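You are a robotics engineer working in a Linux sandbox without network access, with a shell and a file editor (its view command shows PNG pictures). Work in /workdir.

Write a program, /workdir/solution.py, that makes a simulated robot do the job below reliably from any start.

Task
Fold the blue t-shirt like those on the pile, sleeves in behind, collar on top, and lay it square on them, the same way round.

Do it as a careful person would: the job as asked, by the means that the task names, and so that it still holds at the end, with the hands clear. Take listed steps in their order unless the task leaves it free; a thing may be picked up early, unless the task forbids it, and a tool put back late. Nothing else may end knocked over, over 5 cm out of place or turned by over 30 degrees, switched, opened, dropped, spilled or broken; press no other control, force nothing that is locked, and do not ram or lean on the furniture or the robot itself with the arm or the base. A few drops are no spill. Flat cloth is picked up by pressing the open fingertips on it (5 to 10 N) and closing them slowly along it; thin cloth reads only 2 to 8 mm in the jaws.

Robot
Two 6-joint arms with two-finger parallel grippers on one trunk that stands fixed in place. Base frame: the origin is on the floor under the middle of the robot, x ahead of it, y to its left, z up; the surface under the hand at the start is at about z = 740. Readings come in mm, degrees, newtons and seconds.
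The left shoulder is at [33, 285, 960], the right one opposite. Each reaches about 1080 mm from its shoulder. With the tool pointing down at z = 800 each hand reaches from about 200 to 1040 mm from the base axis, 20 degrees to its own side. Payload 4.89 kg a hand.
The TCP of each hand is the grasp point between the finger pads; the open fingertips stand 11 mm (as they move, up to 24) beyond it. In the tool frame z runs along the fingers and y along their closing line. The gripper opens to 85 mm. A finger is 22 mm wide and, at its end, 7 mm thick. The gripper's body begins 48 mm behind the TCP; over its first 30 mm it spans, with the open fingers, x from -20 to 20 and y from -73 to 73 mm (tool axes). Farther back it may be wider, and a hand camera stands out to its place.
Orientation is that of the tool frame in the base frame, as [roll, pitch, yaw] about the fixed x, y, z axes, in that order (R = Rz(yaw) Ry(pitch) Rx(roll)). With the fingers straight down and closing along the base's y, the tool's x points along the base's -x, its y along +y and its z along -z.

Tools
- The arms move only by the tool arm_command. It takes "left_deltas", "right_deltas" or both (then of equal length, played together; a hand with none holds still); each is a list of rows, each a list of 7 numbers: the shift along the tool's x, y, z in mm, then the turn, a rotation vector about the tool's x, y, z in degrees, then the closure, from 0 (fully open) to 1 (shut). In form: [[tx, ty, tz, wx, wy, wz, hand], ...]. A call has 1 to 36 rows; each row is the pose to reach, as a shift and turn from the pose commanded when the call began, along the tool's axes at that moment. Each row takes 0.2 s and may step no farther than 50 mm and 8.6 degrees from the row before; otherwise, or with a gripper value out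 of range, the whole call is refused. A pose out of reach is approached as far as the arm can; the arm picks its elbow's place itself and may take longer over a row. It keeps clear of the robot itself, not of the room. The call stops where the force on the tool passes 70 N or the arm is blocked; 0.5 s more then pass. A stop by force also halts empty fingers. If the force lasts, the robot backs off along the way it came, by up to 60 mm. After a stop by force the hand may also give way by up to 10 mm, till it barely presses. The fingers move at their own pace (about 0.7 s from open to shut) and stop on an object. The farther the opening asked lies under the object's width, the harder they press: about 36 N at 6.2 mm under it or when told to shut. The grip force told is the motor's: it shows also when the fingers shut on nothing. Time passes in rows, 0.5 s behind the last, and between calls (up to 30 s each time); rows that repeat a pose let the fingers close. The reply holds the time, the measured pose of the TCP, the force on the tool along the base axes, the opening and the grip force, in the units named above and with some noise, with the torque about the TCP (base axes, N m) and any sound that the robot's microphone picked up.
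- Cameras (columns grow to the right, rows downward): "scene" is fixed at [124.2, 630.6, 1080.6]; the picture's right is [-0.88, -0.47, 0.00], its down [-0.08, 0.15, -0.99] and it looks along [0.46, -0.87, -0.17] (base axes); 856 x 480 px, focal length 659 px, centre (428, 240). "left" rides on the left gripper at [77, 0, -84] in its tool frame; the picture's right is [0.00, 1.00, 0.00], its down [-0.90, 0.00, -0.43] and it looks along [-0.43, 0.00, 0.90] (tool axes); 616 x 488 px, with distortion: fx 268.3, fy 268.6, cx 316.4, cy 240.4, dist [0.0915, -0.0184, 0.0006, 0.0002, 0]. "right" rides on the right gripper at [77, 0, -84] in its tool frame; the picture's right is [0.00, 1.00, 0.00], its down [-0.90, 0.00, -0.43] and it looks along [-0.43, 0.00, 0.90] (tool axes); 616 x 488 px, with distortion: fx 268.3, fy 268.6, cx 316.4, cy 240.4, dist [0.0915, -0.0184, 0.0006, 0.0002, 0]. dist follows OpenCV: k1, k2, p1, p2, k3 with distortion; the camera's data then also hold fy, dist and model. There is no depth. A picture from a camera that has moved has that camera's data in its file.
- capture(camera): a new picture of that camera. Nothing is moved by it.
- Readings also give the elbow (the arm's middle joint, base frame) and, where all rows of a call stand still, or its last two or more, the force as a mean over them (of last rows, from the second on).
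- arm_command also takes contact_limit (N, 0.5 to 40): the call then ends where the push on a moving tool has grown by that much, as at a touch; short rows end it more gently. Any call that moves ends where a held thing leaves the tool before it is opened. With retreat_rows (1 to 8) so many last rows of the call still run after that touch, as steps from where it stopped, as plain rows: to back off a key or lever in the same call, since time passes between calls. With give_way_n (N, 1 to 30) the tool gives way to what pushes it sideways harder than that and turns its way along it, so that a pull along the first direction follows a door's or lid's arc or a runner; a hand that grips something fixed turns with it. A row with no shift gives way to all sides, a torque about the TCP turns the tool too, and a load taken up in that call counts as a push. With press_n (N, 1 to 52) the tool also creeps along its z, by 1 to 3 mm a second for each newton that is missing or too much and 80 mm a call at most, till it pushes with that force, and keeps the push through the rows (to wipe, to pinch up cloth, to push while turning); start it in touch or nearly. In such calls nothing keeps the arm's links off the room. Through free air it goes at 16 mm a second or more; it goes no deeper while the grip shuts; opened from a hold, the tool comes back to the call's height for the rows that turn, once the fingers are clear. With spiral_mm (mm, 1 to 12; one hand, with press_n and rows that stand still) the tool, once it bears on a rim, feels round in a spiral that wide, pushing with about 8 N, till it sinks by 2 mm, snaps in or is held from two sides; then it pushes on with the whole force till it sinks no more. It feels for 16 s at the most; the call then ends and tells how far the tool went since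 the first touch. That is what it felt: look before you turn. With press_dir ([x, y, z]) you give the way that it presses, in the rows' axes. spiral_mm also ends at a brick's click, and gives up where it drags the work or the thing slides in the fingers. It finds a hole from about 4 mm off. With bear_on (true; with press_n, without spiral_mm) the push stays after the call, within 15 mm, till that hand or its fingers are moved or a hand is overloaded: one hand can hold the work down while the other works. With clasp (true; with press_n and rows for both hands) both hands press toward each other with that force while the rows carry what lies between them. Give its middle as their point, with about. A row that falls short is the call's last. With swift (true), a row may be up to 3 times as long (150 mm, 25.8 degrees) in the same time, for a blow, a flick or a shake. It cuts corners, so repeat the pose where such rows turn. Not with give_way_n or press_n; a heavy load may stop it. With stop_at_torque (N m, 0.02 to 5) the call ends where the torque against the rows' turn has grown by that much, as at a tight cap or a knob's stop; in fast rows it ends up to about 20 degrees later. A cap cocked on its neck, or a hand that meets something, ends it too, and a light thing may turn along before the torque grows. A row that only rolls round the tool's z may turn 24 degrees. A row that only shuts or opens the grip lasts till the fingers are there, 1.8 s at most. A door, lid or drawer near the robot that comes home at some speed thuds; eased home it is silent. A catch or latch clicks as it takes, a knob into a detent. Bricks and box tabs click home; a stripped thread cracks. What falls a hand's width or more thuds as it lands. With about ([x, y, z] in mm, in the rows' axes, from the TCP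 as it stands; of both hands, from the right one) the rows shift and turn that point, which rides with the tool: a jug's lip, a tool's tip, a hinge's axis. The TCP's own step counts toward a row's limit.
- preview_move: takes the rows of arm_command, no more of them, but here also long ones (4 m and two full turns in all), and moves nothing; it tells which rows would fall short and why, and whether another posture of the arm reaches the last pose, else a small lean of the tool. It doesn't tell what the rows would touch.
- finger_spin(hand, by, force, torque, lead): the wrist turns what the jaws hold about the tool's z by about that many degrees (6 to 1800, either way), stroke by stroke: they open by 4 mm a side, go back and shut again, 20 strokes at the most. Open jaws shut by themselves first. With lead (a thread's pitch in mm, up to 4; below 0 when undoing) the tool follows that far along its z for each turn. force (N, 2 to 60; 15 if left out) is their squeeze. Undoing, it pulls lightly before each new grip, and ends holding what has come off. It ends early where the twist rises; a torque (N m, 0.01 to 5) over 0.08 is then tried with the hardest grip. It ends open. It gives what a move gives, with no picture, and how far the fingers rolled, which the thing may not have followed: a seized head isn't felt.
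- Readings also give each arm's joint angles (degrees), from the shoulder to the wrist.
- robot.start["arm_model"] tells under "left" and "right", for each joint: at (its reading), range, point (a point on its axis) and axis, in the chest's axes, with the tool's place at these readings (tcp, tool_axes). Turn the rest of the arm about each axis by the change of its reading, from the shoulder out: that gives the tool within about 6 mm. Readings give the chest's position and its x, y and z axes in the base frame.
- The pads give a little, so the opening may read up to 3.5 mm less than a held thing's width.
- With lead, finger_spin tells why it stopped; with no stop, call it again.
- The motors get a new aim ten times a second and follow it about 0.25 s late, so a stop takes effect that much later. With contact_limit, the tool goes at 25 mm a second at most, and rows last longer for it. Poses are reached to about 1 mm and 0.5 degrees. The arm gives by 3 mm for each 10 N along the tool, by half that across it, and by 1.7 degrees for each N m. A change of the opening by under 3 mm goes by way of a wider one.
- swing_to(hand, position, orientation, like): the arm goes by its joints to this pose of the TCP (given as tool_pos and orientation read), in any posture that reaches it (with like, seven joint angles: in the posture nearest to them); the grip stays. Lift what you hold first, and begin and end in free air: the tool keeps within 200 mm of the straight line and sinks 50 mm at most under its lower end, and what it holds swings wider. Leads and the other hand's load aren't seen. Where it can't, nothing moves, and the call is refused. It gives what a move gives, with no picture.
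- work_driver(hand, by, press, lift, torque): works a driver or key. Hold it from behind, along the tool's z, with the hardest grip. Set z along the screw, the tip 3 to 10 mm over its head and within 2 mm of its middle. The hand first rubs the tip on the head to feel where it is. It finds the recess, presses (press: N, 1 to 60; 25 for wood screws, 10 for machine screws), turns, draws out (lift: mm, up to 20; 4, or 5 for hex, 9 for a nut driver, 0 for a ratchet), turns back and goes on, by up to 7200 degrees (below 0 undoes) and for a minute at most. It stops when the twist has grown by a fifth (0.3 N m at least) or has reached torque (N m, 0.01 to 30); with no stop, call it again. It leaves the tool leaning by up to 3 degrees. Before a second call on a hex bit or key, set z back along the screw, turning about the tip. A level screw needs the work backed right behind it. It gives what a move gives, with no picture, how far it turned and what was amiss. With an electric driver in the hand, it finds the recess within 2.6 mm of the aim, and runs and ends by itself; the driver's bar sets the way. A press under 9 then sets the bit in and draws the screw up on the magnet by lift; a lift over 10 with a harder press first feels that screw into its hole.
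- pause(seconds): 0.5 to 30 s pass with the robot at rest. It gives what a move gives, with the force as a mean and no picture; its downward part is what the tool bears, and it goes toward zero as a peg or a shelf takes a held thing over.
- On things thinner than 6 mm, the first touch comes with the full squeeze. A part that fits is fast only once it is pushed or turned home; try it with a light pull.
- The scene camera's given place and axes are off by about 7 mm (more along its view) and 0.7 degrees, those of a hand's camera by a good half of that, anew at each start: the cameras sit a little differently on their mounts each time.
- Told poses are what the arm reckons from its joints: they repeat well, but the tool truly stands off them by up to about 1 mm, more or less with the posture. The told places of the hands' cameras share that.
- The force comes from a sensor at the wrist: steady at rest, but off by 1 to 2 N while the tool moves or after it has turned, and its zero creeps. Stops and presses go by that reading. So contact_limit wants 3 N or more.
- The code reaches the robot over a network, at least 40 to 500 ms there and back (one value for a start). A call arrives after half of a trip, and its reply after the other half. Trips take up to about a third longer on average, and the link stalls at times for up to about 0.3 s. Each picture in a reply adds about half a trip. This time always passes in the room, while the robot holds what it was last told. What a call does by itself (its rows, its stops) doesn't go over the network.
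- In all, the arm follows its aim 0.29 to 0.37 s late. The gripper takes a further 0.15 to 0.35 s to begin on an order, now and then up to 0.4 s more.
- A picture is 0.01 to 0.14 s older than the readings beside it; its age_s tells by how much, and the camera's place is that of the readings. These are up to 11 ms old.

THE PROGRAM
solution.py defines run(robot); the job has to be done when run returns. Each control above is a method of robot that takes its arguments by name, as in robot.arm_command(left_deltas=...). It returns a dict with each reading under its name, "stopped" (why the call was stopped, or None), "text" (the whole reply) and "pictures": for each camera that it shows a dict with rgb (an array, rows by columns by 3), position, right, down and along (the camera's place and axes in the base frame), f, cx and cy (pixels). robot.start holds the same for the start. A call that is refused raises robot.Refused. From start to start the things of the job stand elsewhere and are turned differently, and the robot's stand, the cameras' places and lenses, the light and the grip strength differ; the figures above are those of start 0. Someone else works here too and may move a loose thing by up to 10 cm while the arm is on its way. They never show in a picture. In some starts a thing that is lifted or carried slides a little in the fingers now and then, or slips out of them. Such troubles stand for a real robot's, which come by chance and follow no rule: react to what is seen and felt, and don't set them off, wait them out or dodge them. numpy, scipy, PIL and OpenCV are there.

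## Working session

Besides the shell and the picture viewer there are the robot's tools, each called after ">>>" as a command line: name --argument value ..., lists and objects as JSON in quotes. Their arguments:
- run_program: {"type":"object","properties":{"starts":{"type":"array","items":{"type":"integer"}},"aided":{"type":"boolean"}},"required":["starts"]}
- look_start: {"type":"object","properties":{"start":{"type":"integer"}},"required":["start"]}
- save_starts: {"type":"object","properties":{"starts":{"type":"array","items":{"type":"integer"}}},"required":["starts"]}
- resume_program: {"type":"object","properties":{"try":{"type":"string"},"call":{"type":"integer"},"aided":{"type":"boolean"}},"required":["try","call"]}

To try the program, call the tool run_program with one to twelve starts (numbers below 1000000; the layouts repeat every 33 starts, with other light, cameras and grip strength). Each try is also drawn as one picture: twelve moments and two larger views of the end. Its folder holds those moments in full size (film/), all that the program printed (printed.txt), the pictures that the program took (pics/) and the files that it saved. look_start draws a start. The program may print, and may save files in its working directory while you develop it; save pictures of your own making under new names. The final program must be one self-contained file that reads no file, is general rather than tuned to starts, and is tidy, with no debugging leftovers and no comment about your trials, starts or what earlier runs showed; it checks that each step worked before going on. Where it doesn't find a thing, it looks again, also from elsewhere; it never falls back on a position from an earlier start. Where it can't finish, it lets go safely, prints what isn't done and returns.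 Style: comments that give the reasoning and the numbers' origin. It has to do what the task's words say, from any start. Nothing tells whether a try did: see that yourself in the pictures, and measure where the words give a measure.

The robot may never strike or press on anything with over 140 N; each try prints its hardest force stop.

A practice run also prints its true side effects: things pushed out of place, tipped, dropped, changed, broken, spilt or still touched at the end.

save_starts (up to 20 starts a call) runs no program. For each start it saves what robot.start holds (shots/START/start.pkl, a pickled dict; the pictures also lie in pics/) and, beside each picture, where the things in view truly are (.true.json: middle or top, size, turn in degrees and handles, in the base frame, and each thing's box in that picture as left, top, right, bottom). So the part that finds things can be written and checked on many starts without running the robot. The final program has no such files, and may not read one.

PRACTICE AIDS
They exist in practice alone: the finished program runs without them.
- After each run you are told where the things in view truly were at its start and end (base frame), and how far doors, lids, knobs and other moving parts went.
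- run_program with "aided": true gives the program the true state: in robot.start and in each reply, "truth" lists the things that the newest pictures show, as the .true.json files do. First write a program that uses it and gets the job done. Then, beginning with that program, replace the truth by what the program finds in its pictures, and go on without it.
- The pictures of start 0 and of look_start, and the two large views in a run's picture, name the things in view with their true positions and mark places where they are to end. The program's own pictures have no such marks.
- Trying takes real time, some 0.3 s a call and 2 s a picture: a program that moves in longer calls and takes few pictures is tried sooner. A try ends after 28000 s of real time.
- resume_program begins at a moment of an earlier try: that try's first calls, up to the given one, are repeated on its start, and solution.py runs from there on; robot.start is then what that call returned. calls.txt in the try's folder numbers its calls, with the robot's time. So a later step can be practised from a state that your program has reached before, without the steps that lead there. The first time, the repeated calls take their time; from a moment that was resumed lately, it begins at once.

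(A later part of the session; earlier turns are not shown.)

```bash
cd /workdir/dev; cat p0_head.py p1_arm.py p2_move.py
```

```text
"""Fold the loose t-shirt like those on the pile and lay it on them.

1. Survey the table with the hand cameras: the pile, the loose shirt and the free room.
2. Hang the shirt up and draw it out on the table, until it is seen to lie flat and face down.
3. Fold both sides in with their sleeves, to the pile's width, and the hem up, to its length.
4. Hang the packet up by its fold and lower it onto the pile, which turns it face up.

Each step is checked by the jaws' width or in pictures. After a setback the shirt is laid out anew,
and one that lies badly on the pile is taken off again for that.
Lengths are in mm, angles in degrees, forces in newtons.
"""
from collections import namedtuple
from itertools import combinations, permutations, product
from operator import itemgetter

import numpy as np
import cv2
from scipy import ndimage
from scipy.optimize import least_squares
from scipy.spatial import cKDTree
from scipy.spatial.distance import cdist
from scipy.spatial.transform import Rotation

HANDS = ("left", "right")
UP = np.array([0.0, 0.0, 1.0])
TABLE = 740.0       # height of the table, from the robot's description
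TIP = 24.0          # shut fingertips stand this far beyond the TCP
FULL_OPEN = 85.0
CAMERA = np.array([77.0, 0.0, -84.0])       # a hand's camera, in tool axes from the TCP


def unit(v):
    v = np.asarray(v, float)
    return v / np.maximum(np.linalg.norm(v, axis=-1, keepdims=True), 1e-9)


def heading(degrees):
    return np.stack([np.cos(np.radians(degrees)), np.sin(np.radians(degrees))], -1)


def bearing(v):
    return float(np.degrees(np.arctan2(v[1], v[0])))


def cross(a, b):
    return a[..., 0] * b[..., 1] - a[..., 1] * b[..., 0]


def wrap(degrees, period=360.0):
    return (degrees + period / 2) % period - period / 2


def at(xy, height):
    """The point so high over the table."""
    return np.array([xy[0], xy[1], TABLE + height])


def mirrored(u, v):
    return np.array([[u, v], [-u, v]], float)


class Axes:
    """A garment's own axes on the table: u across, v from the collar toward the hem."""

    def __init__(self, origin, collar):
        self.origin, self.collar = np.asarray(origin, float), collar
        self.u, self.v = heading(collar + 90), -heading(collar)

    def world(self, uv):
        uv = np.asarray(uv, float)
        return self.origin + uv[..., :1] * self.u + uv[..., 1:] * self.v

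    def local(self, xy):
        return (np.asarray(xy, float) - self.origin) @ np.array([self.u, self.v]).T


def centred(shape, middle, collar):
    """The axes that put the middle of a shape on this point."""
    return Axes(Axes(middle, collar).world(-shape.mean(0)), collar)


class Setback(Exception):
    """A step did not work; the hands let go and the job is taken up afresh."""


class Impasse(Setback):
    """A setback that another attempt would not get past."""


def tool_frames(yaw, pitch=0.0, roll=0.0):
    """Tool pointing down, its camera side facing away from `yaw`, closing across `yaw`.
    Pitch swings the fingers toward `yaw` and keeps both tips level; roll swings them sideways."""
    angles = np.stack(np.broadcast_arrays(yaw, -np.asarray(pitch), roll), -1).astype(float)
    return Rotation.from_euler("ZYX", angles, degrees=True).as_matrix() @ np.diag([-1.0, 1.0, -1.0])


def tip_shortfall(opening):
    """Open fingertips end short of shut ones, by 13 mm at full opening: they swing on links."""
    return 13.0 * (max(opening - 10.0, 0.0) / (FULL_OPEN - 10.0)) ** 2


# ------------------------ The arms

class Arm:
    """Closed-form posture of one arm (elbow up, wrist ahead, as it starts) and balls that cover it."""

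    # Balls on the hand, (x, y, z, radius) in tool axes from the TCP: fingers, their links, body,
    # wrist housing, camera, and a boss on the back that stands 52 mm off the axis.
    HAND = np.array([[0, 14, 2, 16], [0, -14, 2, 16], [0, 32, -42, 25], [0, -32, -42, 25],
                     [0, 0, -90, 42], [0, 0, -140, 42], [0, 0, -190, 42], [0, 0, -235, 45],
                     [0, 0, -270, 45], [80, 0, -92, 27], [-33, 14, -88, 24], [-33, -14, -88, 24]], float)
    # Then wrist joints, forearm, elbow and upper arm, as large as the robot's own check takes them.
    RADII = np.r_[HAND[:, 3], 45, 45, 45, 45, 50, 50, 56, 72, 72, 65, 72, 74, 74, 76]

    def __init__(self, model):
        point = np.array(model["point"], float) + model["chest"]
        axis = np.array(model["axis"], float)
        self.base = point[0]
        self.side = -np.sign(axis[0][2])                       # +1 left, -1 right
        in_plane = lambda v: np.linalg.norm(v - (v @ axis[1]) * axis[1])
        self.upper = in_plane(point[3] - point[1])
        self.fore = in_plane(point[4] - point[3])
        self.offset = abs((point[5] - point[0]) @ axis[1])
        self.knuckle = abs((point[6] - point[5]) @ axis[5])
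        self.hand = abs((np.array(model["tcp"]) + model["chest"] - point[5]) @ axis[6])

    def posture(self, tip, frames):
        """For fingertips at `tip` and each tool frame: reach to spare (mm), last joint (degrees),
        how squarely the wrist is bent (0 = singular) and the balls' centres."""
        x, z = frames[..., 0], frames[..., 2]
        tcp = tip - TIP * z
        wrist = tcp - self.hand * z
        d = wrist - self.base
        radius = np.maximum(np.hypot(d[:, 0], d[:, 1]), self.offset + 1)
        swing = np.arctan2(d[:, 1], d[:, 0]) + self.side * np.arcsin(self.offset / radius)
        ahead = np.stack([np.cos(swing), np.sin(swing), 0 * swing], -1)
        across = np.cross(UP, ahead)
        out = self.side * across
        knuckle = np.cross(z, across)
        bend = np.linalg.norm(knuckle, axis=-1)
        knuckle = unit(knuckle)
        inner = wrist - self.knuckle * knuckle
        end = inner + self.offset * out
        span = np.linalg.norm(end - self.base, axis=-1)
        line = (end - self.base) / span[:, None]
        along = np.minimum((span ** 2 + self.upper ** 2 - self.fore ** 2) / (2 * span), self.upper)
        elbow = (self.base + along[:, None] * line
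                 + np.sqrt(self.upper ** 2 - along ** 2)[:, None] * np.cross(line, across))
        spin = np.degrees(np.arctan2(np.sum(np.cross(knuckle, x) * z, -1), -np.sum(knuckle * x, -1)))
        links = [inner + 30 * knuckle, inner - 25 * knuckle, end - 70 * out, end - 20 * out, end + 34 * out]
        links += [end + k * (elbow - end) for k in (0.2, 0.4, 0.6, 0.8)]
        links += [elbow] + [elbow + k * (self.base - elbow) - self.offset * out for k in (0, 0.25, 0.5)]
        links += [elbow - 185 * out]
        balls = np.concatenate([tcp[:, None] + self.HAND[:, :3] @ frames.transpose(0, 2, 1),
                                np.stack(links, 1)], 1)
        spare = np.minimum(self.upper + self.fore - span, np.minimum(span - 150, radius - self.offset - 60))
        return spare, self.side * spin, bend, balls


def gaps_between(balls_a, balls_b):
    """Least clearance between two arms for every pair of their postures."""
    a, b = balls_a.astype("f4"), balls_b.astype("f4")
    centre = a[:, 0].mean(0)
    a, b = (a - centre).reshape(-1, 3), (b - centre).reshape(-1, 3)
    d = np.sqrt(np.maximum((a * a).sum(1)[:, None] + (b * b).sum(1) - 2 * a @ b.T, 0))
    radii = Arm.RADII.astype("f4")
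    d = (d.reshape(len(balls_a), len(radii), -1) - radii[:, None]).min(1)
    return (d.reshape(len(balls_a), len(balls_b), -1) - radii).min(2)


# ------------------------ Moving

# Costs are squares of how far a margin is used up: an easy route costs about 1, a strained one 100.
IMPOSSIBLE = 1000.0


class Stop:
    """A waypoint: for each hand a pose [x, y, z, yaw, lean x, lean y] of its fingertips. The lean is
    a wish; `kind` says how far the planner may depart from it. `speed` (mm/s) is for the way there."""

    # (pitch, roll) choices, and the cost of being 30 degrees off the wish. A pinch needs both
    # fingertips on the table, so it allows no roll; hanging cloth hardly cares how the hand leans.
    ANY = np.array([(p, r) for p in range(-84, 85, 12) for r in range(-84, 85, 12) if np.hypot(p, r) < 88], float)
    LEANS = {"pinch": (np.array([(p, 0) for p in range(-60, 61, 4)], float), 3.0),
             "low": (ANY, 1.0), "free": (ANY, 0.15)}

    def __init__(self, poses, kind="free", speed=230.0, name=None):
        self.poses, self.kind, self.speed, self.name = poses, kind, speed, name
        self.slides = {}        # how the hands shift here with their leans kept, one after the other

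    def leans(self, pose):
        """The leans to choose from, and what each costs."""
        if self.kind not in self.LEANS:
            return pose[None, 4:], np.zeros(1)
        choices, weight = self.LEANS[self.kind]
        axes = heading(pose[3] + np.array([0, 90]))
        leans = (choices + [0, (self.kind == "pinch") * axes[1] @ pose[4:]]) @ axes
        return leans, weight * ((leans - pose[4:]) ** 2).sum(1) / 900


def leaned(yaw, lean):
    """Tool frame for a yaw and a lean: the horizontal vector (degrees) that the fingers swing along."""
    lean = np.asarray(lean, float)
    tilt = np.stack([lean[..., 1], -lean[..., 0], 0 * lean[..., 0]], -1)
    return Rotation.from_rotvec(tilt, degrees=True).as_matrix() @ tool_frames(yaw)


def rows_for(steps, speed):
    """How many rows these changes of pose take. A row lasts 0.2 s and may turn by up to 8.6 degrees."""
    return np.maximum(np.linalg.norm(steps[..., :3], axis=-1) / (0.2 * speed),
                      (abs(steps[..., 3]) + np.linalg.norm(steps[..., 4:], axis=-1)) / 8.3)


class Body:
    """Plans and plays the moves of both arms."""

    def __init__(self, robot):
        self.robot = robot
        self.now = robot.start
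        chest = np.array(robot.start["chest position"], float)
        self.arms = {h: Arm(dict(robot.start["arm_model"][h], chest=chest)) for h in HANDS}
        self.shoulders = np.array([self.arms[h].base for h in HANDS])
        self.opening = {h: FULL_OPEN for h in HANDS}
        self.ground = lambda xy, within=0: np.full(xy.shape[:-1], TABLE)

    def frame(self, hand):
        return Rotation.from_euler("xyz", self.now[hand + "_orientation"], degrees=True).as_matrix()

    def tip(self, hand):
        return np.array(self.now[hand + "_tool_pos"]) + TIP * self.frame(hand)[:, 2]

    def span(self):
        """From the right fingertips to the left ones."""
        return self.tip("left") - self.tip("right")

    def unwound(self, hand, tip, yaw):
        """The same yaw, counted so that going straight to it never passes the last joint's stop."""
        arm = self.arms[hand]
        ahead = bearing(tip - arm.base) + 12 * arm.side
        return ahead + wrap(yaw - ahead)

    def pose(self, hand):
        frame, tip = self.frame(hand), self.tip(hand)
        lean = unit(frame[:2, 2]) * np.degrees(np.arccos(np.clip(-frame[2, 2], -1, 1)))
        upright = leaned(0, lean).T @ frame
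        yaw = np.degrees(np.arctan2(upright[0, 1], upright[0, 0]))
        joints = self.now[hand + "_joint angles"]
        rough = self.arms[hand].side * (joints[-1] - joints[0])
        return np.r_[tip, rough + wrap(yaw - rough), lean]

    def choices(self, hand, stop, pose, caution=0.0):
        """Cost and covering balls for the best leans of one hand at one waypoint. Plans for cloth that
        is yet to be laid take `caution`: it may come to lie 25 mm off."""
        arm, (leans, cost) = self.arms[hand], stop.leans(pose)
        frames = leaned(pose[3], leans)
        spare, spin, bend, balls = arm.posture(pose[:3], frames)
        if hand in stop.slides:
            spare = np.minimum(spare, arm.posture(pose[:3] + stop.slides[hand], frames)[0])
        rough = arm.side * (pose[3] - bearing(pose[:3] - arm.base)) - 12
        spin = rough + wrap(spin - rough)
        upper = balls[:, 2:-5]
        room = (upper[..., 2] - Arm.RADII[2:-5] - self.ground(upper[..., :2])).min(1)
        post = (np.hypot(balls[..., 0] - arm.base[0], balls[..., 1]) - Arm.RADII - 50).min(1)
        least = 6 if caution or stop.kind == "pinch" else 0
        lack = np.maximum.reduce([least - spare, abs(spin) - 172 + 10 * caution, 100 * (0.3 - bend), 3 - room, -post])
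        lack = np.maximum(lack, self.ground(pose[:2], 4) - 5 - pose[2])     # the fingertips may come closer
        cost = (cost + (1 + 6 * caution) * (np.maximum(35 - spare, 0) / 20) ** 2 + (np.maximum(20 - room, 0) / 15) ** 2
                + np.where(lack > 0, IMPOSSIBLE + 20 * lack, 0))
        keep = np.argsort(cost)[:32]
        return cost[keep], leans[keep], balls[keep]

    def plan(self, stops, from_here=True, flips=(0, 180)):
        """Choose for each hand which way round its jaws stand, and its lean at every waypoint, so
        that all is in reach and clear (dynamic programming). Gives (cost, [(stop, poses)])."""
        hands, first = list(stops[0].poses), int(from_here)
        stops = [Stop({h: self.pose(h) for h in hands}, "start")] * first + list(stops)
        marks, steps = [0.0], [stops[0]]
        for i, (before, stop) in enumerate(zip(stops, stops[1:])):
            way = max(np.linalg.norm(stop.poses[h][:3] - before.poses[h][:3]) for h in hands)
            # The first leg is cut finer: there the wrists turn far and the hands pass each other.
            parts = int(way // 70) + 4 if before.kind == "start" else int(way // 110) + 1
            marks += [i + k / parts for k in range(1, parts + 1)]
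            steps += [Stop(None, "free", stop.speed)] * (parts - 1) + [stop]
        options = {h: [] for h in hands}
        for h in hands:
            for flip in flips:
                poses = np.array([stop.poses[h] for stop in stops])
                poses[first:, 3] += self.unwound(h, poses[first, :3], poses[first, 3] + flip) - poses[first, 3]
                track = np.column_stack([np.interp(marks, range(len(stops)), column) for column in poses.T])
                options[h].append((track, [self.choices(h, step, pose, 1 - first) for step, pose in zip(steps, track)]))
        best = (np.inf, None)
        bound = lambda pair: sum(c[0][0] for _, table in pair for c in table[first:])
        for pair in sorted(product(*options.values()), key=bound):
            if bound(pair) >= best[0]:
                break
            cost, leans = self.cheapest_leans(steps, [table for _, table in pair], 1 - first)
            cost += sum(np.abs(np.diff(track[:, 3])).sum() for track, _ in pair) / 300
            tracks = {h: np.column_stack([pair[k][0][:, :4], np.array(leans)[:, k]]) for k, h in enumerate(hands)}
            cost += IMPOSSIBLE * self.brushing(tracks)
            if cost < best[0]:
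                best = (cost, [(step, {h: tracks[h][i] for h in hands}) for i, step in enumerate(steps)][first:])
        return best

    def brushing(self, tracks):
        """Whether the arms would touch between waypoints that are clear themselves."""
        balls = []
        for hand, track in tracks.items():
            poses = np.concatenate([track[:-1] + part * np.diff(track, axis=0) for part in (0.33, 0.67)])
            balls.append(self.arms[hand].posture(poses[:, :3], leaned(poses[:, 3], poses[:, 4:]))[3])
        return gaps_between(*balls).diagonal().min() < 2

    def cheapest_leans(self, steps, tables, caution):
        """The cheapest chain of pairs of leans: near misses between the arms and changes of lean cost extra."""
        total, back, previous = 0.0, [], None
        for step, first, second in zip(steps, *tables):
            slides = np.cumsum([np.zeros(3)] + [s * slide for s, slide in zip((1, -1), step.slides.values())], 0)
            gap = np.min([gaps_between(first[2] + slide, second[2]) for slide in slides], 0) - 6 * caution
            cost = (first[0][:, None] + second[0] + (np.maximum(35 - gap, 0) / 20) ** 2
                    + (np.clip(16 - gap, 0, 20) / 3) ** 2 + IMPOSSIBLE * (gap < 8))
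            if step.kind == "start":
                cost = 0 * cost
            if previous is not None:
                change = [((old[:, None] - new[1]) ** 2).sum(2) / 1200 for old, new in zip(previous, (first, second))]
                half = total[:, None, :] + change[0][:, :, None]
                whole = half.min(0)[:, :, None] + change[1]
                back.append((half.argmin(0), whole.argmin(1)))
                total = whole.min(1)
            total = total + cost
            previous = (first[1], second[1])
        picks = [np.unravel_index(total.argmin(), total.shape)]
        for from_first, from_second in back[::-1]:
            b = from_second[picks[0]]
            picks.insert(0, (from_first[picks[0][0], b], b))
        return total.min(), [[table[i][1][pick[k]] for k, table in enumerate(tables)] for i, pick in enumerate(picks)]

    def command(self, tracks, **options):
        """One call: for each hand a list of poses, at the opening last set for it."""
        rows = {}
        for hand, poses in tracks.items():
            origin, axes = np.array(self.now[hand + "_tool_pos"]), self.frame(hand)
            rows[hand + "_deltas"], pose = [], self.pose(hand)
            for aim in poses:
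                step = aim - pose
                step[3] = wrap(step[3])
                pose = pose + step / max(1.0, rows_for(step, 230.0))     # a hand that fell short catches up
                frame = leaned(pose[3], pose[4:])
                shift = axes.T @ (pose[:3] - TIP * frame[:, 2] - origin)
                turn = Rotation.from_matrix(axes.T @ frame).as_rotvec(degrees=True)
                rows[hand + "_deltas"].append([*map(float, shift), *map(float, turn), self.closure(hand)])
        self.now = self.robot.arm_command(**rows, **options)

    def closure(self, hand):
        return float(np.clip(1 - self.opening[hand] / FULL_OPEN, 0, 1))

    def play(self, route, until=None, **options):
        """Follow a planned route up to the waypoint of that name, and take that part off it."""
        part = []
        while route and not (part and until and part[-1][0].name == until):
            part.append(route.pop(0))
        hands = list(part[0][1])
        knots = {h: np.array([self.pose(h)] + [poses[h] for _, poses in part]) for h in hands}
        speeds = np.array([stop.speed for stop, _ in part])
        spans = np.max([rows_for(np.diff(knots[h], axis=0), speeds) for h in hands], axis=0, initial=0.05)
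        clock = np.r_[0, np.cumsum(spans)]
        # Shorter first and last rows keep hanging cloth from swinging.
        count = int(np.ceil(clock[-1] + 1.0))
        pace = np.ones(count)
        pace[[0, -1]] = 0.5
        times = np.cumsum(pace) * clock[-1] / pace.sum()
        tracks = {h: np.column_stack([np.interp(times, clock, column) for column in knots[h].T]) for h in hands}
        begin = 0
        while begin < count:
            end = min(begin + 36, count)
            for h in hands:       # a rotation vector cannot tell half a turn or more
                far = np.flatnonzero(np.abs(tracks[h][begin:end, 3:] - tracks[h][begin, 3:]).sum(1) > 165)
                end = begin + far[0] if len(far) else end
            self.command({h: tracks[h][begin:end] for h in hands}, **options)
            # A row that is a little out of reach ends the call, and so does cloth that slips out; the
            # rest of the way is still good, and at its end the caller sees to what the hands hold.
            off = np.max([np.linalg.norm((tracks[h][begin:end] - self.pose(h)) * [1, 1, 1, 0, 1, 1], axis=1)
                          + abs(wrap(tracks[h][begin:end, 3] - self.pose(h)[3])) for h in hands], 0)
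            if (self.now["stopped"] and "left the tool" not in self.now["stopped"]) or off.min() > 20:
                return False
            begin = end if off[-1] < 10 else begin + off.argmin() + 1
        return True

    def grip(self, openings, rows=1, shifts=None, **options):
        """Move the fingers in so many equal steps, while the hands make the given shifts (base axes)."""
        deltas = {}
        for hand, opening in openings.items():
            before = np.r_[np.zeros(6), self.closure(hand)]
            self.opening[hand] = opening
            shift = self.frame(hand).T @ shifts[hand] if shifts else np.zeros(3)
            after = np.r_[shift, 0, 0, 0, self.closure(hand)]
            deltas[hand + "_deltas"] = np.linspace(before, after, rows + 1)[1:].tolist()
        self.now = self.robot.arm_command(**deltas, **options)

    def viewpoint(self, hand, target, distance, yaw, aside):
        """Pose that has `target` in the middle of the finger-free part of the picture, from as
        nearly above `target + aside` as the arm reaches."""
        arm = self.arms[hand]
        home = unit(arm.base[:2] - target[:2])
        best = (np.inf, None)
        for slant in range(-24, 60, 4):
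            ray = unit(np.r_[-aside / distance - np.tan(np.radians(slant)) * home, -1])
            # That middle lies 10 degrees off the fingers' direction.
            lean = unit(ray[:2]) * np.degrees(np.arccos(-ray[2])) - 10 * heading(yaw)
            tip = target - distance * ray - leaned(yaw, lean) @ (CAMERA - [0, 0, TIP])
            pose = np.r_[tip, self.unwound(hand, tip, yaw), lean]
            cost = self.choices(hand, Stop(None, "fixed"), pose)[0][0] + abs(slant) / 8
            if cost < best[0]:
                best = (cost, pose)
        return best[1]
```

```bash
cd /workdir/dev; cat p6_hold.py
```

```text
# ------------------------ Ways to handle the cloth

OPENING = 44.0      # jaws before a pinch: the inner finger INSET inside the edge, the outer one clear of it
INSET = 28.0
LAYER = 0.8         # what one layer of this cloth adds to the jaws' reading
DRAG = 50.0         # laid cloth is pulled this much farther, which smooths it
GRIP_U = 60.0       # two hands side by side, leaning apart, can pinch this far off the middle
PIN = 40.0          # a pinch this deep in the packet's fold holds its flaps too
LEVEL = 16.0        # the line from cuff to hem corner runs at this angle to the shirt's length
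SCOOP = 10.0        # tilt of the jaws at an edge 8 mm thick
TRAIL = 45.0        # lean of a hand that lays a flap down; with more, its knuckles near the table
ON_FLAP = np.array([(60, 70), (45, 390)])       # where fingertips press to slide a shirt with one side folded in,
ON_STRIP = np.array([(0, 60), (0, 395)])        # and one with both
REACH = 1085.0      # from the shoulder, with the hand in line with the arm and 20 mm to spare

# The inner finger comes down on `point` and stays there, so that the garment is not dragged; the
# outer one slides in from the bearing `outward`, which may be varied within `turns` to gain reach.
# Tilting the jaws by `scoop` keeps the outer finger on the table beside a thick edge. A good
# pinch holds at least so many `layers`.
Pinch = namedtuple("Pinch", "point outward turns scoop layers opening", defaults=(0.0, 2, OPENING))
# Where both hands' fingertips go next, at one height or each at its own.
Leg = namedtuple("Leg", "points height kind speed name", defaults=("low", 150.0, None))


def corner_drop(pose):
    """A leaning fingertip, 22 mm wide, comes down with its corner."""
    return 11 * np.sin(np.radians(np.linalg.norm(pose[4:])))


def askew(way, pinch):
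    """The cost of a turned pinch: it gathers more cloth, which puts a fold 1 mm off for every 3 degrees."""
    return ((way - pinch.outward) / 14) ** 2


class Hold:
    """The planned route on which two hands pinch the cloth, carry it along legs and rise again."""

    def __init__(self, body, pinches, legs, level=0.0, stiff=False, from_here=True):
        self.opening = pinches[0].opening
        self.forward = unit(np.mean(legs[-1].points, 0) - np.mean(legs[-2].points, 0))
        legs = legs + [Leg(legs[-1].points + 25 * self.forward, legs[-1].height + 70)]
        held = np.array([pinch.point for pinch in pinches])
        rough = awkwardness(body, [(held, 0)] + [leg[:2] for leg in legs])

        def planned(k, ways):
            hands, ways = HANDS[::1 - 2 * k], np.array(ways)
            stops = self.stops(hands, held, ways, legs, level)
            for stop, (h, way, pinch) in product(stops[:2], zip(hands, ways, pinches)):
                stop.poses[h][4:] = -pinch.scoop * heading(way)
            shifts = [np.r_[-self.opening / 2 * heading(way), 0] for way in ways]
            stops[1].slides = dict(zip(hands, shifts))
            cost, route = body.plan(stops, from_here)
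            cost += 2 * rough[k] + sum(map(askew, ways, pinches))
            return cost, route, stops, list(zip(hands, shifts, pinches)), ways, k

        best = (np.inf,)
        for k in np.argsort(rough):
            if rough[k] < min(rough) + (3 if best[0] < IMPOSSIBLE else 8):
                ways = [self.easiest_way(body, h, pinch) for h, pinch in zip(HANDS[::1 - 2 * k], pinches)]
                best = min(best, planned(k, ways), key=itemgetter(0))
        if 1 <= best[0] / IMPOSSIBLE < 6:     # what suits each hand alone may not suit both
            fans = [pinch.outward + np.linspace(*pinch.turns, 3) for pinch in pinches]
            best = min(best, *(planned(best[-1], ways) for ways in product(*fans)), key=itemgetter(0))
        self.cost, self.route, stops, self.pinches, ways, _ = best
        self.turns = ways - [pinch.outward for pinch in pinches]
        if stiff and self.cost < IMPOSSIBLE:
            cost, route = body.plan(self.untwisted(stops, self.route), from_here)
            self.route = route if cost < IMPOSSIBLE else self.route
        for stop, poses in self.route:
            for pose in poses.values():
                pose[2] += corner_drop(pose) * (stop.name in ("down", "laid"))

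    @staticmethod
    def easiest_way(body, hand, pinch):
        """A pinching hand can lean only across its closing line, so far away that line must turn."""
        def cost(way):
            tip = at(pinch.point + pinch.opening / 2 * heading(way), 0)
            poses = [np.r_[tip, body.unwound(hand, tip, way + turn), 0, 0] for turn in (90, -90)]
            return askew(way, pinch) + 2 * min(body.choices(hand, Stop(None, "pinch"), pose)[0][0] for pose in poses)

        return min(pinch.outward + np.arange(min(pinch.turns), max(pinch.turns) + 1, 12), key=cost)

    def stops(self, hands, held, ways, legs, level):
        """Both hands turn with the line between them, and never the way round that crosses the arms."""
        sides = np.array([1, -1] if hands == HANDS else [-1, 1])

        def stop(points, height, turn, *rest):
            places = zip(hands, points, height + np.zeros(2), ways + 90 + turn)
            return Stop({h: np.r_[at(p, z), yaw, 0, 0] for h, p, z, yaw in places}, *rest)

        def state(points, height):
            line = sides @ points
            return np.r_[np.mean(points, 0), 90 + wrap(bearing(line) - 90), np.linalg.norm(line), height + np.zeros(2)]

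        jaws = held + self.opening / 2 * heading(ways)
        stops = [stop(jaws, level + 90, 0, "pinch", 230.0, "over"),
                 stop(jaws, level + 3 - tip_shortfall(self.opening), 0, "pinch", 120.0, "down")]
        first = before = state(held, level)
        for leg in legs:
            after = state(leg.points, leg.height)
            for step in np.linspace(before, after, int(abs(after[2] - before[2]) // 22) + 2)[1:]:
                points = step[:2] + np.outer(sides, heading(step[2])) * step[3] / 2
                stops.append(stop(points, step[4:], step[2] - first[2], leg.kind, leg.speed))
            stops[-1].name, before = leg.name, after
        return stops

    def width(self):
        left, right = (self.route[-1][1][h][:3] for h in HANDS)
        return np.linalg.norm(left - right)

    def narrow(self, body, width, until=None):
        """Bring the hands to no more than this far apart, up to the waypoint of that name; there
        they must have room to part again."""
        stops = self.rest()
        for stop in stops:
            line = stop.poses["left"][:3] - stop.poses["right"][:3]
            step = unit(line) * max(np.linalg.norm(line) - width, 0) / 2
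            steps = dict(zip(HANDS, (-step, step)))
            for h, pose in stop.poses.items():
                out = pose[:3] + steps[h] - body.arms[h].base
                pose[:3] = body.arms[h].base + unit(out) * min(np.linalg.norm(out), REACH + 12)
            if until and stop.name == until:
                stop.slides = {h: -steps[h] for h in stop.poses}
                break
        self.route = [(stop, stop.poses) for stop in stops]
        self.replan(body, stops)

    def trail(self, body, hand):
        """Let this hand lead with its wrist as it comes down. An edge that is turned over in upright
        fingers may fall back on itself; from slanting ones it slides off forward."""
        stops = self.rest()
        for k, stop in enumerate(stops):
            lean = stop.poses[hand][4:]
            lean += min((k + 1) / 4, 1) * (-TRAIL * self.forward - lean)
        self.replan(body, stops)

    def rest(self):
        """What is left of the route, as waypoints to change and plan anew."""
        return [Stop({h: poses[h].copy() for h in poses}, stop.kind, stop.speed, stop.name) for stop, poses in self.route]

    def replan(self, body, stops):
        cost, route = body.plan(stops, flips=(0,))
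        self.route = route if cost < IMPOSSIBLE else self.route

    @staticmethod
    def untwisted(stops, route):
        """A thick packet would be wrung if the hands pitched while they hold it, so they wish for
        the pitch that the hardest waypoint needs from the pinch on."""
        for h in HANDS:
            pitch = max((poses[h][4:] @ heading(poses[h][3]) for stop, poses in route if stop.poses), key=abs)
            for stop, poses in route:
                if stop.poses:
                    stop.poses[h][4:] += pitch * heading(poses[h][3])
        return stops


def awkwardness(body, path):
    """A quick guess at what a hold costs, for each way of sharing it between the hands. `path`
    lists (pair of points, height); the pairs may be whole arrays of candidates."""
    bases = body.shoulders[:, :2]
    costs = [0.0, 0.0]
    for k, order in enumerate((1, -1)):
        for points, height in path:
            points = points[..., ::order, :]
            # Upright hands reach 920 mm and leaning ones 1060, less above the shoulders.
            far = np.linalg.norm(points - bases, axis=-1) + 0.15 * np.maximum(height - 220, 0)
            reach = np.maximum([(far - 860) / 100, (far - 1020) / 15, (380 - points[..., 0]) / 70], 0)
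            uncrossed = cross(unit(points - bases), unit(points[..., :1, :] - points[..., 1:, :])).max(-1)
            costs[k] = costs[k] + ((reach ** 2).sum((0, -1)) + (np.maximum(0.8 - uncrossed, 0) / 0.3) ** 2) / len(path)
    return costs


def laying(body, pinches, ends, way, hang, peel=None):
    """Lift cloth until it hangs free, `hang` below each hand, and draw it down along `way`. The
    hands go DRAG farther than they sink, so that what already lies on the table is pulled smooth.
    A hand that cannot reach back so far begins later, but still behind its part of the cloth.
    Spread cloth is lifted by way of `peel`, over itself: dragged along, it would fold together."""
    held, hang = np.array([pinch.point for pinch in pinches]), hang + np.zeros(2)
    start = ends - (hang[:, None] + DRAG) * way
    bases = body.shoulders - TABLE * UP
    bases = min((bases, bases[::-1]), key=lambda pair: np.linalg.norm(start - pair[:, :2], axis=1).max())
    latest = DRAG - 15 + hang.max() - hang

    def beyond(points, height):
        return np.hypot(np.linalg.norm(points - bases[:, :2], axis=-1), height - bases[:, 2]) > REACH

    def aloft(gone, height, name=None):
        points = start + np.linspace(gone, np.maximum(gone, latest), 20)[..., None] * way
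        return Leg(points[np.minimum(beyond(points, height).sum(0), 19), [0, 1]], height, "free", 230.0, name)

    lift = [Leg(held, 100, speed=200.0)]
    if peel is not None:
        part = next((k for k in (1.0, 0.8, 0.6) if not beyond(held + k * peel, 0.7 * hang).any()), 0.4)
        lift = [Leg(held + 50 * unit(peel), 75, speed=200.0), Leg(held + part * peel, 0.7 * hang, "free", 230.0)]
    return pinches, lift + [aloft(0 * hang, hang + 20, "hung"), aloft(25 + 0 * hang, hang - 15),
                            aloft(25 + (hang - 80) / 4, hang - 15 - (hang - 70) / 4),
                            Leg(ends - (70 + 0.7 * DRAG) * way, 55, speed=230.0),
                            Leg(ends, 8, speed=120.0, name="laid")]


def cuff_pinch(axes, corner, turns):
    side = np.sign(corner[0])
    return Pinch(axes.world(corner + [-side * INSET, 4]), bearing(side * axes.u), side * np.array(turns))


def side_points(side):
    """Where a hold by cuff and hem corner sits, in the flat shirt's axes."""
    return np.array([CUFF - [12, 3], HEM - 10]) * [side, 1]


def side_lay(body, axes, corners, place, side, slant, peel, lift=np.inf):
    """Take the shirt by the two corners of a side, lift it whole or by `lift`, and lay these corners at the
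    given side of `place`, coming `slant` degrees from the collar's end. What the pinches gather up brings
    the shirt 15 mm after the hands."""
    cuff, out = cuff_pinch(axes, corners[0], (-72, 36)), np.sign(corners[0, 0]) * axes.u
    diagonal = unit(out + axes.v)
    hem = Pinch(axes.world(corners[1]) - INSET * diagonal, bearing(diagonal), (-48, 60))
    held, up = side_points(1), heading(slant)
    hang = np.minimum((held - CUFF * [-1, 1]) @ up - 10, lift)
    return laying(body, [cuff, hem], place.world((held - 15 * up) * [side, 1]), up @ [side * place.u, place.v],
                  hang, -0.5 * hang.max() * up @ [out, axes.v] if peel else None)


def turning(starts, ends, drop):
    """Turn an edge over. The hands go straight up to above the fold and straight down again, so that
    the cloth always hangs slack from them and what lies on the table is not pulled along."""
    way = np.linalg.norm(ends - starts, axis=1)
    return [Leg(starts + part * (ends - starts), part * drop + rise * way, name=name) for part, rise, name in
            ((0.15, 0.2, None), (0.42, 0.42, None), (0.58, 0.42, None), (0.85, 0.17, None), (1.0, 0.0, "laid"))]


def fold_line(v, width):
    """How far from the middle a side is folded. The fold runs narrower toward the hem, so that the
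    lower half later hides behind the upper."""
    return width / 2 - np.interp(v, (CUFF[1], HEM[1]), (1, 13))


def side_fold(axes, corners, width, turns=np.zeros(2)):
    """Sleeve and hem corner go in together; the bend itself takes up about 12 mm, and pinches that are
    turned take up more. Neither outer finger may come from the other hand's side: it would gather up
    the cloth between the hands. At the hem the opened fingers leave low, which tips the flap's curled
    end over; at the cuff they would catch in the sleeve, so there they rise at once."""
    side = np.sign(corners[0, 0])
    pinches = [cuff_pinch(axes, corners[0], (-36, 24)),
               Pinch(axes.world(corners[1] - [side * INSET, 18]), bearing(side * axes.u), (0, 36 * side))]
    # Ripples in the hem come out as it is lifted, so its way is that of a smooth shirt's corner.
    starts = np.array([abs(axes.local(pinches[0].point)), HEM - (INSET + 4, 22)])
    taken_up = 12 + np.maximum(side * turns * (-1.0, 0.5), 0)
    ends = np.column_stack([2 * fold_line(starts[:, 1], width) + taken_up - starts[:, 0], starts[:, 1] + [5, -5]])
    starts, ends, beyond = (axes.world(points * [side, 1]) for points in (starts, ends, ends - [(25, 0), (39, 0)]))
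    return pinches, turning(starts, ends, 12) + [Leg(beyond, np.array([82, 17]))]


def near_side(axes):
    """The side of a flat shirt that lies toward the robot."""
    return 1 if axes.u @ axes.world((0, HEM[1] / 2)) < 0 else -1


def sliding(axes, place, points):
    """Shut fingertips, pressed on folded cloth at these points, draw the shirt to another place:
    it slips more easily on the table than under them."""
    presses = [Pinch(p, bearing(p) + 90, (-48, 48), layers=0, opening=0.0) for p in axes.world(points)]
    return presses, [Leg(axes.world(points), 4, "pinch"), Leg(place.world(points), 4, "pinch", 90.0, "laid")], 4.0, True


def hem_fold(axes, hem_points, length):
    """The hem goes up behind the shoulders. The thick bend takes up about 20 mm."""
    starts = hem_points - [0, INSET]
    ends = np.column_stack([starts[:, 0], 2 * length - starts[:, 1] + 20])
    starts, ends = axes.world(starts), axes.world(ends)
    return [Pinch(p, bearing(axes.v), (-36, 36), SCOOP, 3) for p in starts], turning(starts, ends, 20), 2.0


def stacking(axes, length, pile, short=0.0):
    """Hang the packet up by its fold, which pins all flaps, set its collar on the pile's collar
    and lower it toward the pile's fold: that turns it face up. The first stretch is steep, so that
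    the hem too, which hangs 40 mm higher, lands near the collar. The opened fingers leave low over
    the fold, which unrolls what they had gathered. `axes` start at the packet's collar."""
    held = axes.world(mirrored(GRIP_U, length - PIN))
    hang = length + 26 - PIN
    over_pile = lambda v: pile.axes.world(mirrored(-GRIP_U, v + short - length / 2))
    legs = [Leg(held - 0.3 * hang * axes.v, 0.68 * hang),
            Leg(held - 0.8 * hang * axes.v, hang + 20),
            Leg(held - 0.8 * hang * axes.v, hang + pile.height + 40, name="hung"),
            Leg(over_pile(-4), hang + pile.height + 40, speed=180.0, name="above"),
            Leg(over_pile(-4), hang + pile.height, speed=100.0),
            Leg(over_pile(14), hang + pile.height - 36, speed=100.0),
            Leg(over_pile(0.53 * hang), 0.62 * hang + pile.height, speed=120.0),
            Leg(over_pile(hang - 19), pile.height + 19, speed=120.0, name="laid"),
            Leg(over_pile(hang + 14), pile.height + 36, speed=80.0)]
    return [Pinch(p, bearing(axes.v), (-24, 24), SCOOP, 6, PIN + 12) for p in held], legs, 5.0, True
```

```bash
cd /workdir/dev; sed -n 1,330p p7_job.py
```

```text
# ------------------------ The job

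LAYS = 12           # two to four lays spread a shirt; far more mean that there is no room for it
ATTEMPTS = 5
SMOOTH = 13.0       # wrinkles: a smooth shirt gives 9 to 12, one pleat 14 or more


class Job:
    def __init__(self, robot):
        self.robot, self.body = robot, Body(robot)
        self.corrections = {h: np.zeros(6) for h in HANDS}
        self.pile = self.map = self.top = self.room = self.spot = None
        self.home = {h: self.body.pose(h) for h in HANDS}
        self.shirt_near = self.taken_at = self.views = None
        self.setbacks, self.stacked = 0, False

    @property
    def leeway(self):
        """A fold is first held to more than the job asks, as stacking adds its own error."""
        return 3.0 * self.setbacks

    # ---- looking

    def pictures(self):
        return [View(self.robot.capture(camera=h)["pictures"][h], h, self.corrections[h]) for h in HANDS]

    def view(self, target, distance, aside=130.0, apart=0.0, ahead=None, turns=(0, 0)):
        """Both cameras look at `target` (or at points `apart` to each side of it), each from its own side."""
        body = self.body
        ahead = bearing(target) if ahead is None else ahead
        for extra in (0, 60, 120):
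            left = heading(ahead + 90)
            cost, route = body.plan([Stop({h: body.viewpoint(h, at(target + s * apart * left, 0), distance,
                                                             ahead + turn, s * (aside + extra) * left)
                                           for h, s, turn in zip(HANDS, (1, -1), turns)}, "fixed")], flips=(0,))
            if cost < IMPOSSIBLE:
                self.go(route)
                if min(body.opening.values()) < FULL_OPEN:      # wide fingers hide least, but need room
                    body.grip({h: FULL_OPEN for h in HANDS})
                return self.pictures()
        return []

    def survey(self):
        """Find the blue things, then look at them from several sides: that corrects the cameras'
        places, and gives the pile and the free part of the table. After a setback they are other sides."""
        views = self.pictures()
        patch = Patch((650, 0), 800, 4.0)
        for elsewhere in ((600, 0), (550, 350), (550, -350), None):
            blue = opened(np.any([view.colours(patch, 30.0)[1] for view in views], 0), 8)
            blue = patch.xy[blue & (patch.xy[..., 0] > 200)]        # the arms have light blue caps
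            if len(blue) > 1000:
                break
            if elsewhere is None:
                raise Setback("no blue shirts are to be seen")
            views += self.view(np.array(elsewhere, float), 600)
        middle = blue.mean(0)
        ahead = wrap(bearing(np.linalg.eigh(np.cov(blue.T))[1][:, 0]), 180)
        views += self.view(middle + 60 * heading(ahead), 600, 60, 150, ahead)
        for distance, aside, turn in ((430, 20, -80), (430, 60, 75), (380, 0, -150), (380, 0, 0)):
            distance, turn = distance + 30 * self.setbacks, turn + 20 * self.setbacks
            views += self.view(middle, distance, aside, 150, ahead, (turn, -turn))
        self.corrections = calibrate(views, middle)
        for view in views:
            view.position, view.axes = view.corrected(self.corrections[view.camera])
        self.map = Patch(middle, 800, 4.0)
        pile = find_pile(views, self.map)
        if pile is None:
            raise Setback("the pile of folded shirts is not to be seen")
        self.top = table_top(views, self.map, pile)
        self.note_pile(pile)
        loose = opened(silhouette(views, self.map, 10.0)[0], 3) & (self.room > 0)
        if not blobs(loose, 300):
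            raise Setback("no loose shirt is to be seen beside the pile")
        self.shirt_near = self.map.xy[max(blobs(loose, 300), key=np.sum)].mean(0)

    def note_pile(self, pile):
        """Work out the free table, and the heights that hands and arms must keep above."""
        self.pile, patch = pile, self.map
        under_pile = patch.fill(pile.corners(12))
        free = self.top & ~under_pile
        self.room = (ndimage.distance_transform_edt(free) - ndimage.distance_transform_edt(~free)) * patch.step
        # Whatever is not bare table counts as 70 mm high, except the gap between table and robot.
        behind_edge = np.any([patch.sample(self.top, k * patch.xy) for k in np.linspace(0.3, 0.94, 17)], 0)
        to_things = ndimage.distance_transform_edt(~(under_pile | (behind_edge & ~self.top))) * patch.step
        height = max(70.0, pile.height + 10)
        self.body.ground = lambda xy, within=24: TABLE + (patch.sample(to_things, xy) <= within) * height

    def see_shirt(self, near, distance=560.0, height=4.0):
        """The loose shirt's outline, and whether its print shows."""
        for _ in range(4):
            views = self.views = self.view(near, distance)
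            for view in views:
                view.hide(np.array([at(c, h) for c in self.pile.corners(14) for h in (0, self.pile.height)]))
            patch = Patch(near, 480, 2.0)
            cloth, white, seen = silhouette(views, patch, height)
            cloth = opened(cloth, 2) & (self.map.sample(self.room, patch.xy) > -60)
            found = max(blobs(cloth, 3000), key=np.sum, default=None)
            if found is not None:
                outline = patch.outline(found)
                cut = patch.sample(cv2.dilate((~seen).astype("u1"), disc(3)), outline) > 0
                cut &= ~patch.sample(patch.fill(self.pile.corners(50)), outline)
                near = self.shirt_near = outline.mean(0)
                if cut.sum() < 3:
                    return outline, (white & found).sum() > 500
            distance = min(distance + 80, 700)
        self.shirt_near = None
        raise Setback("the loose shirt is not to be seen")

    # ---- choosing places on the table

    def guess(self, *path):
        return np.minimum(*awkwardness(self.body, path))

    def best_place(self, footprint, guess_for, cost_of):
        """Where to lay something down. All places are rated by room and by a guess at the holds that
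        follow; the best are planned in full, the more of them the harder they turn out."""
        def cramped(axes):
            return (np.maximum(45 - self.map.sample(self.room, axes.world(footprint)).min(-1), 0) / 14) ** 2

        def rated(middle, collar):
            place = centred(footprint, middle, collar)
            return 8 * cramped(place) + cost_of(place), middle, place

        cells = self.map.xy[::5, ::5][self.room[::5, ::5] > 130]
        middles, collars = np.repeat(cells, 36, 0), np.tile(np.arange(0.0, 360, 10), len(cells))
        axes = centred(footprint, middles[:, None], collars[:, None])
        guesses = cramped(axes) + guess_for(axes)
        best = (np.inf,)
        for tried in range(1, 13):
            k = guesses.argmin()
            best = min(best, rated(middles[k], collars[k]), key=itemgetter(0))
            if best[0] < 16 * tried:
                return best[2]
            alike = (np.linalg.norm(middles - middles[k], axis=1) < 70) & (abs(wrap(collars - collars[k])) < 15)
            guesses[alike] = np.inf
        for _ in range(3):      # at the limit of reach a small shift or turn may do it
            for step in np.vstack([np.diag([20, 20, 7]), -np.diag([20, 20, 7])]):
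                if best[0] > IMPOSSIBLE:
                    best = min(best, rated(best[1] + step[:2], best[2].collar + step[2]), key=itemgetter(0))
        return best[2]

    def cost(self, *steps, from_here=False):
        return sum(Hold(self.body, *step[:3], from_here=from_here).cost for step in steps)

    def last_steps(self, axes):
        length = self.pile.size[1]
        return hem_fold(axes, mirrored(GRIP_U, HEM[1]), length), stacking(axes, length, self.pile, self.short(length))

    def guess_last_steps(self, axes):
        hem = [(axes.world(mirrored(GRIP_U, v)), 0) for v in (HEM[1] + 30, 80)]
        fold = mirrored(GRIP_U, self.pile.size[1])
        return self.guess(*hem) + self.guess((axes.world(fold), 0), (self.pile.axes.world(fold[::-1]), 0))

    def fold_cost(self, place, from_here=False):
        """What both side folds would cost with the shirt flat in this place, and to where it had
        best be drawn, if at all, once its near side is folded in."""
        width, side = self.pile.size[0], near_side(place)

        def fold(axes, side):
            return self.cost(side_fold(axes, CORNERS * [side, 1], width), from_here=from_here)

        best = (fold(place, -side), None)
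        if best[0] > 8:
            half_folded = np.minimum(PATTERN, (width / 2, np.inf))
            shifts = np.array([way * heading(turn) for way in range(20, 161, 20) for turn in (0, -30, 30)])
            rooms = self.map.sample(self.room, place.world((half_folded + shifts[:, None]) * [side, 1])).min(-1)
            shift = shifts[np.argmax(shifts[:, 0] - np.maximum(35 - rooms, 0) ** 2 / 40)]
            nearer = Axes(place.world(shift * [side, 1]), place.collar)
            cost = 6 + self.cost(sliding(place, nearer, ON_FLAP * [side, 1]), from_here=from_here) + fold(nearer, -side)
            best = min(best, (cost, nearer), key=itemgetter(0))
        return fold(place, side) + best[0], best[1]

    def short(self, length):
        """By how much the hands fall short of hanging the packet over the pile's collar."""
        for short in np.arange(0.0, 100, 3):
            points = self.pile.axes.world(mirrored(GRIP_U, short - length / 2 - 4))
            poses = [np.r_[at(p, length + self.pile.height + 26), self.pile.axes.collar + 90, 0, 0] for p in points]
            if all(self.body.choices(h, Stop(None), pose)[0][0] < IMPOSSIBLE for h, pose in zip(HANDS, poses)):
                return short
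        return 0.0

    def choose_spot(self):
        """Where the shirt should lie face down to be folded."""
        def drawback(axes, side):
            """The trailing hem corner bunches up if it sweeps over the pile. Where the shirt can only be laid
            toward its right, the first lay ends face up, which costs one more."""
            sweep = (HEM * [-1, 1] - np.outer((20, 50, 80, 110), heading(LEVEL))) * [side, 1]
            return (self.body.ground(axes.world(sweep)) > TABLE).sum(-1) + (side < 0)

        def guess_for(axes):
            lays = [self.guess((axes.world((CORNERS + [DRAG + 20, -100]) * [-side, 1]), 420)) + 3 * drawback(axes, side)
                    for side in (1, -1)]
            folds = [self.guess((axes.world((CORNERS - [(50, 20), (20, 5)]) * [side, 1]), 0)) for side in (1, -1)]
            return np.minimum(*lays) + sum(folds) + np.minimum(self.guess_last_steps(axes), 6)

        def cost_of(place):
            lay = np.inf
            for side in (1, -1):
                if lay > 30 * drawback(place, side):
                    cost = self.side_hold(place, CORNERS * [-side, 1], place, side, from_here=False)[0]
                    lay = min(lay, 30 * drawback(place, side) + cost)
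            # A laid shirt lies up to 4 degrees askew; the folds must be possible either way.
            turned = [centred(PATTERN, place.world(PATTERN.mean(0)), place.collar + turn) for turn in (-4, 4)]
            return lay + np.mean([self.fold_cost(axes)[0] for axes in turned])

        self.spot = self.best_place(PATTERN[::3], guess_for, cost_of)
        if self.map.sample(self.room, self.spot.world(PATTERN)).min() < -35:
            raise Impasse("there is no room to spread the shirt within reach of both hands")

    def side_hold(self, axes, corners, place, side, slant=LEVEL, from_here=True):
        """Cost and hold for a lay by one side. With the hands level the shirt hangs evenly between them;
        drawn straight across, which is only for want of reach, it tends to pleat."""
        best = (np.inf,)
        for *manner, drawback in ((slant, True, 0), (slant, False, 100), (0.0, False, 250)):
            if best[0] > drawback:
                hold = Hold(self.body, *side_lay(self.body, axes, corners, place, side, *manner), from_here=from_here)
                best = min(best, (hold.cost + drawback, hold), key=itemgetter(0))
        return best

    # ---- handling

    def go(self, route, until=None):
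        if not self.body.play(route, until):
            raise Setback(f"a move fell short ({self.body.now['stopped'] or 'out of reach'})")

    def hold_for(self, *ways):
        """The hold for the first of these ways to do a step that the arms can manage."""
        for way in ways:
            hold = Hold(self.body, *way)
            if hold.cost < IMPOSSIBLE:
                return hold
        raise Setback("the cloth is out of reach")

    def take(self, hold):
        body = self.body
        body.opening = {h: hold.opening for h in HANDS}
        self.go(hold.route, "over")
        # The force sensors' zero creeps by up to 10 N, and a press goes by their reading.
        idle = self.robot.pause(seconds=0.5)
        self.taken_at = {h: body.pose(h) for h in HANDS}
        self.go(hold.route, "down")
        for h, shift, pinch in hold.pinches:
            self.pinch(h, shift, pinch, idle[h + "_force"][2])

    def pinch(self, hand, shift, pinch, idle_force):
        """Press the fingertips on and shut them slowly; after a miss, try deeper and harder."""
        body = self.body
        down = body.pose(hand)
        for tries, force in enumerate((7.0, 9.0, 10.0, 10.0)):
            if tries:
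                again = down + tries * np.r_[6 * unit(shift) - 0.7 * UP, 0, 0, 0]
                raised = np.r_[30 * UP, 0, 0, 0]
                body.opening[hand] = pinch.opening
                up = [body.pose(hand) + raised] * 2 + [again + raised] * 3
                body.command({hand: up + [again + raised / 3, again]})
            # With the zero too far off no press can be asked for; the fingers' own lengthening then gives 7 N.
            press = dict(press_n=max(force + idle_force, 1.0), press_dir=(-body.frame(hand)[2]).tolist())
            body.grip({hand: 0.0}, 6, {hand: shift}, **(press if force + idle_force > 0 else {}))
            layers = max(pinch.layers - (tries > 0), min(pinch.layers, 2))
            if (layers - 0.7) * LAYER < body.now[hand + "_gripper_width"] < 20:       # wider jaws are stuck
                return
        raise Setback("the cloth could not be pinched")

    def carry(self, hold, until):
        """Two layers of this cloth read 1.4 mm or more; empty jaws read 0."""
        self.go(hold.route, until)
        if min(self.body.now[h + "_gripper_width"] for h in HANDS) < 0.6:
            raise Setback("the cloth slipped out of a hand")

    def tauten(self, most):
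        """Move the hands apart until the cloth pulls, and give the width at which it is just taut."""
        body = self.body
        step = np.r_[unit(body.span()), 0, 0, 0] * (most - np.linalg.norm(body.span())) / 2
        apart = {h: body.pose(h) + s * step for h, s in zip(HANDS, (1, -1))}
        body.play([(Stop(None, speed=25.0), apart)], contact_limit=3)
        return np.linalg.norm(body.span())

    def release(self, hold):
        """The hands move on while they open, so that the rear finger does not push the cloth back."""
        shifts = {h: 15 * np.r_[hold.forward, abs(self.body.frame(h)[2, 1])] for h in HANDS}
        self.body.grip({h: 30.0 for h in HANDS}, 3, shifts)
        self.taken_at = None
        self.go(hold.route)

    def let_go(self):
        """Bring whatever is held back to where it was taken up, and open the fingers low over the table."""
        body = self.body
        if self.taken_at:
            high = {h: np.r_[pose[:2], max(pose[2], body.tip(h)[2]), pose[3:]] for h, pose in self.taken_at.items()}
            low = {h: pose - np.r_[50 * UP, 0, 0, 0] for h, pose in self.taken_at.items()}
            cost, route = body.plan([Stop(high, speed=150.0), Stop(low, speed=120.0)], flips=(0,))
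            if cost < IMPOSSIBLE:
                body.play(route)
        body.grip({h: OPENING for h in HANDS}, 2)
        self.taken_at = None

    def withdraw(self):
        """Raise the hands and take them to their places at the start: together, or one first."""
        body = self.body
        raised = {h: body.pose(h) + np.r_[max(TABLE + 200 - body.tip(h)[2], 0) * UP, 0, 0, 0] for h in HANDS}
        ways = [[raised, self.home], [self.home]] + [[raised, {**raised, h: self.home[h]}, self.home] for h in HANDS]
        cost, route = min((body.plan([Stop(poses) for poses in way]) for way in ways), key=itemgetter(0))
        if cost < IMPOSSIBLE:
            body.play(route)

    # ---- the steps

    def open_out(self, shirt, tips, level=0.0):
        """Hang a crumpled shirt up by two tips, which lie at this level, and draw it out on the table.
        Gives where these tips then lie."""
        body = self.body
        order = 1 if cross(tips[0] - tips[1], shirt.outline.mean(0) - tips[1]) > 0 else -1
        tips = tips[::order]        # so the side that lies on top stays on top
        pinches = [Pinch(tip - INSET * heading(shirt.outward(tip)), shirt.outward(tip), (-60, 60)) for tip in tips]
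        half = min(np.linalg.norm(tips[0] - tips[1]), 440) / 2
        # The cloth comes to lie up to 390 mm behind the hands, askew to one side or the other.
        half_print = np.array([(150, -10), (205, 190), (205, 272), (30, 385)], float)
        footprint = resample(np.vstack([half_print, half_print[::-1] * [-1, 1]]), 30)

        def lay(place):
            return *laying(body, pinches, place.world(mirrored(half, 0)), -place.v, 380.0), level

        def onward(axes):
            return 2 * self.guess((axes.world([(170, 100), (130, 330)]), 0), (self.spot.world(side_points(0)), 0))

        def guess_for(axes):
            ends = [(axes.world(mirrored(half, v)), height) for v, height in ((380 + DRAG, 400), (0, 0))]
            return self.guess((tips, 0), *ends) + onward(axes)

        place = self.best_place(footprint, guess_for, lambda axes: self.cost(lay(axes)) + 8 * onward(axes))
```

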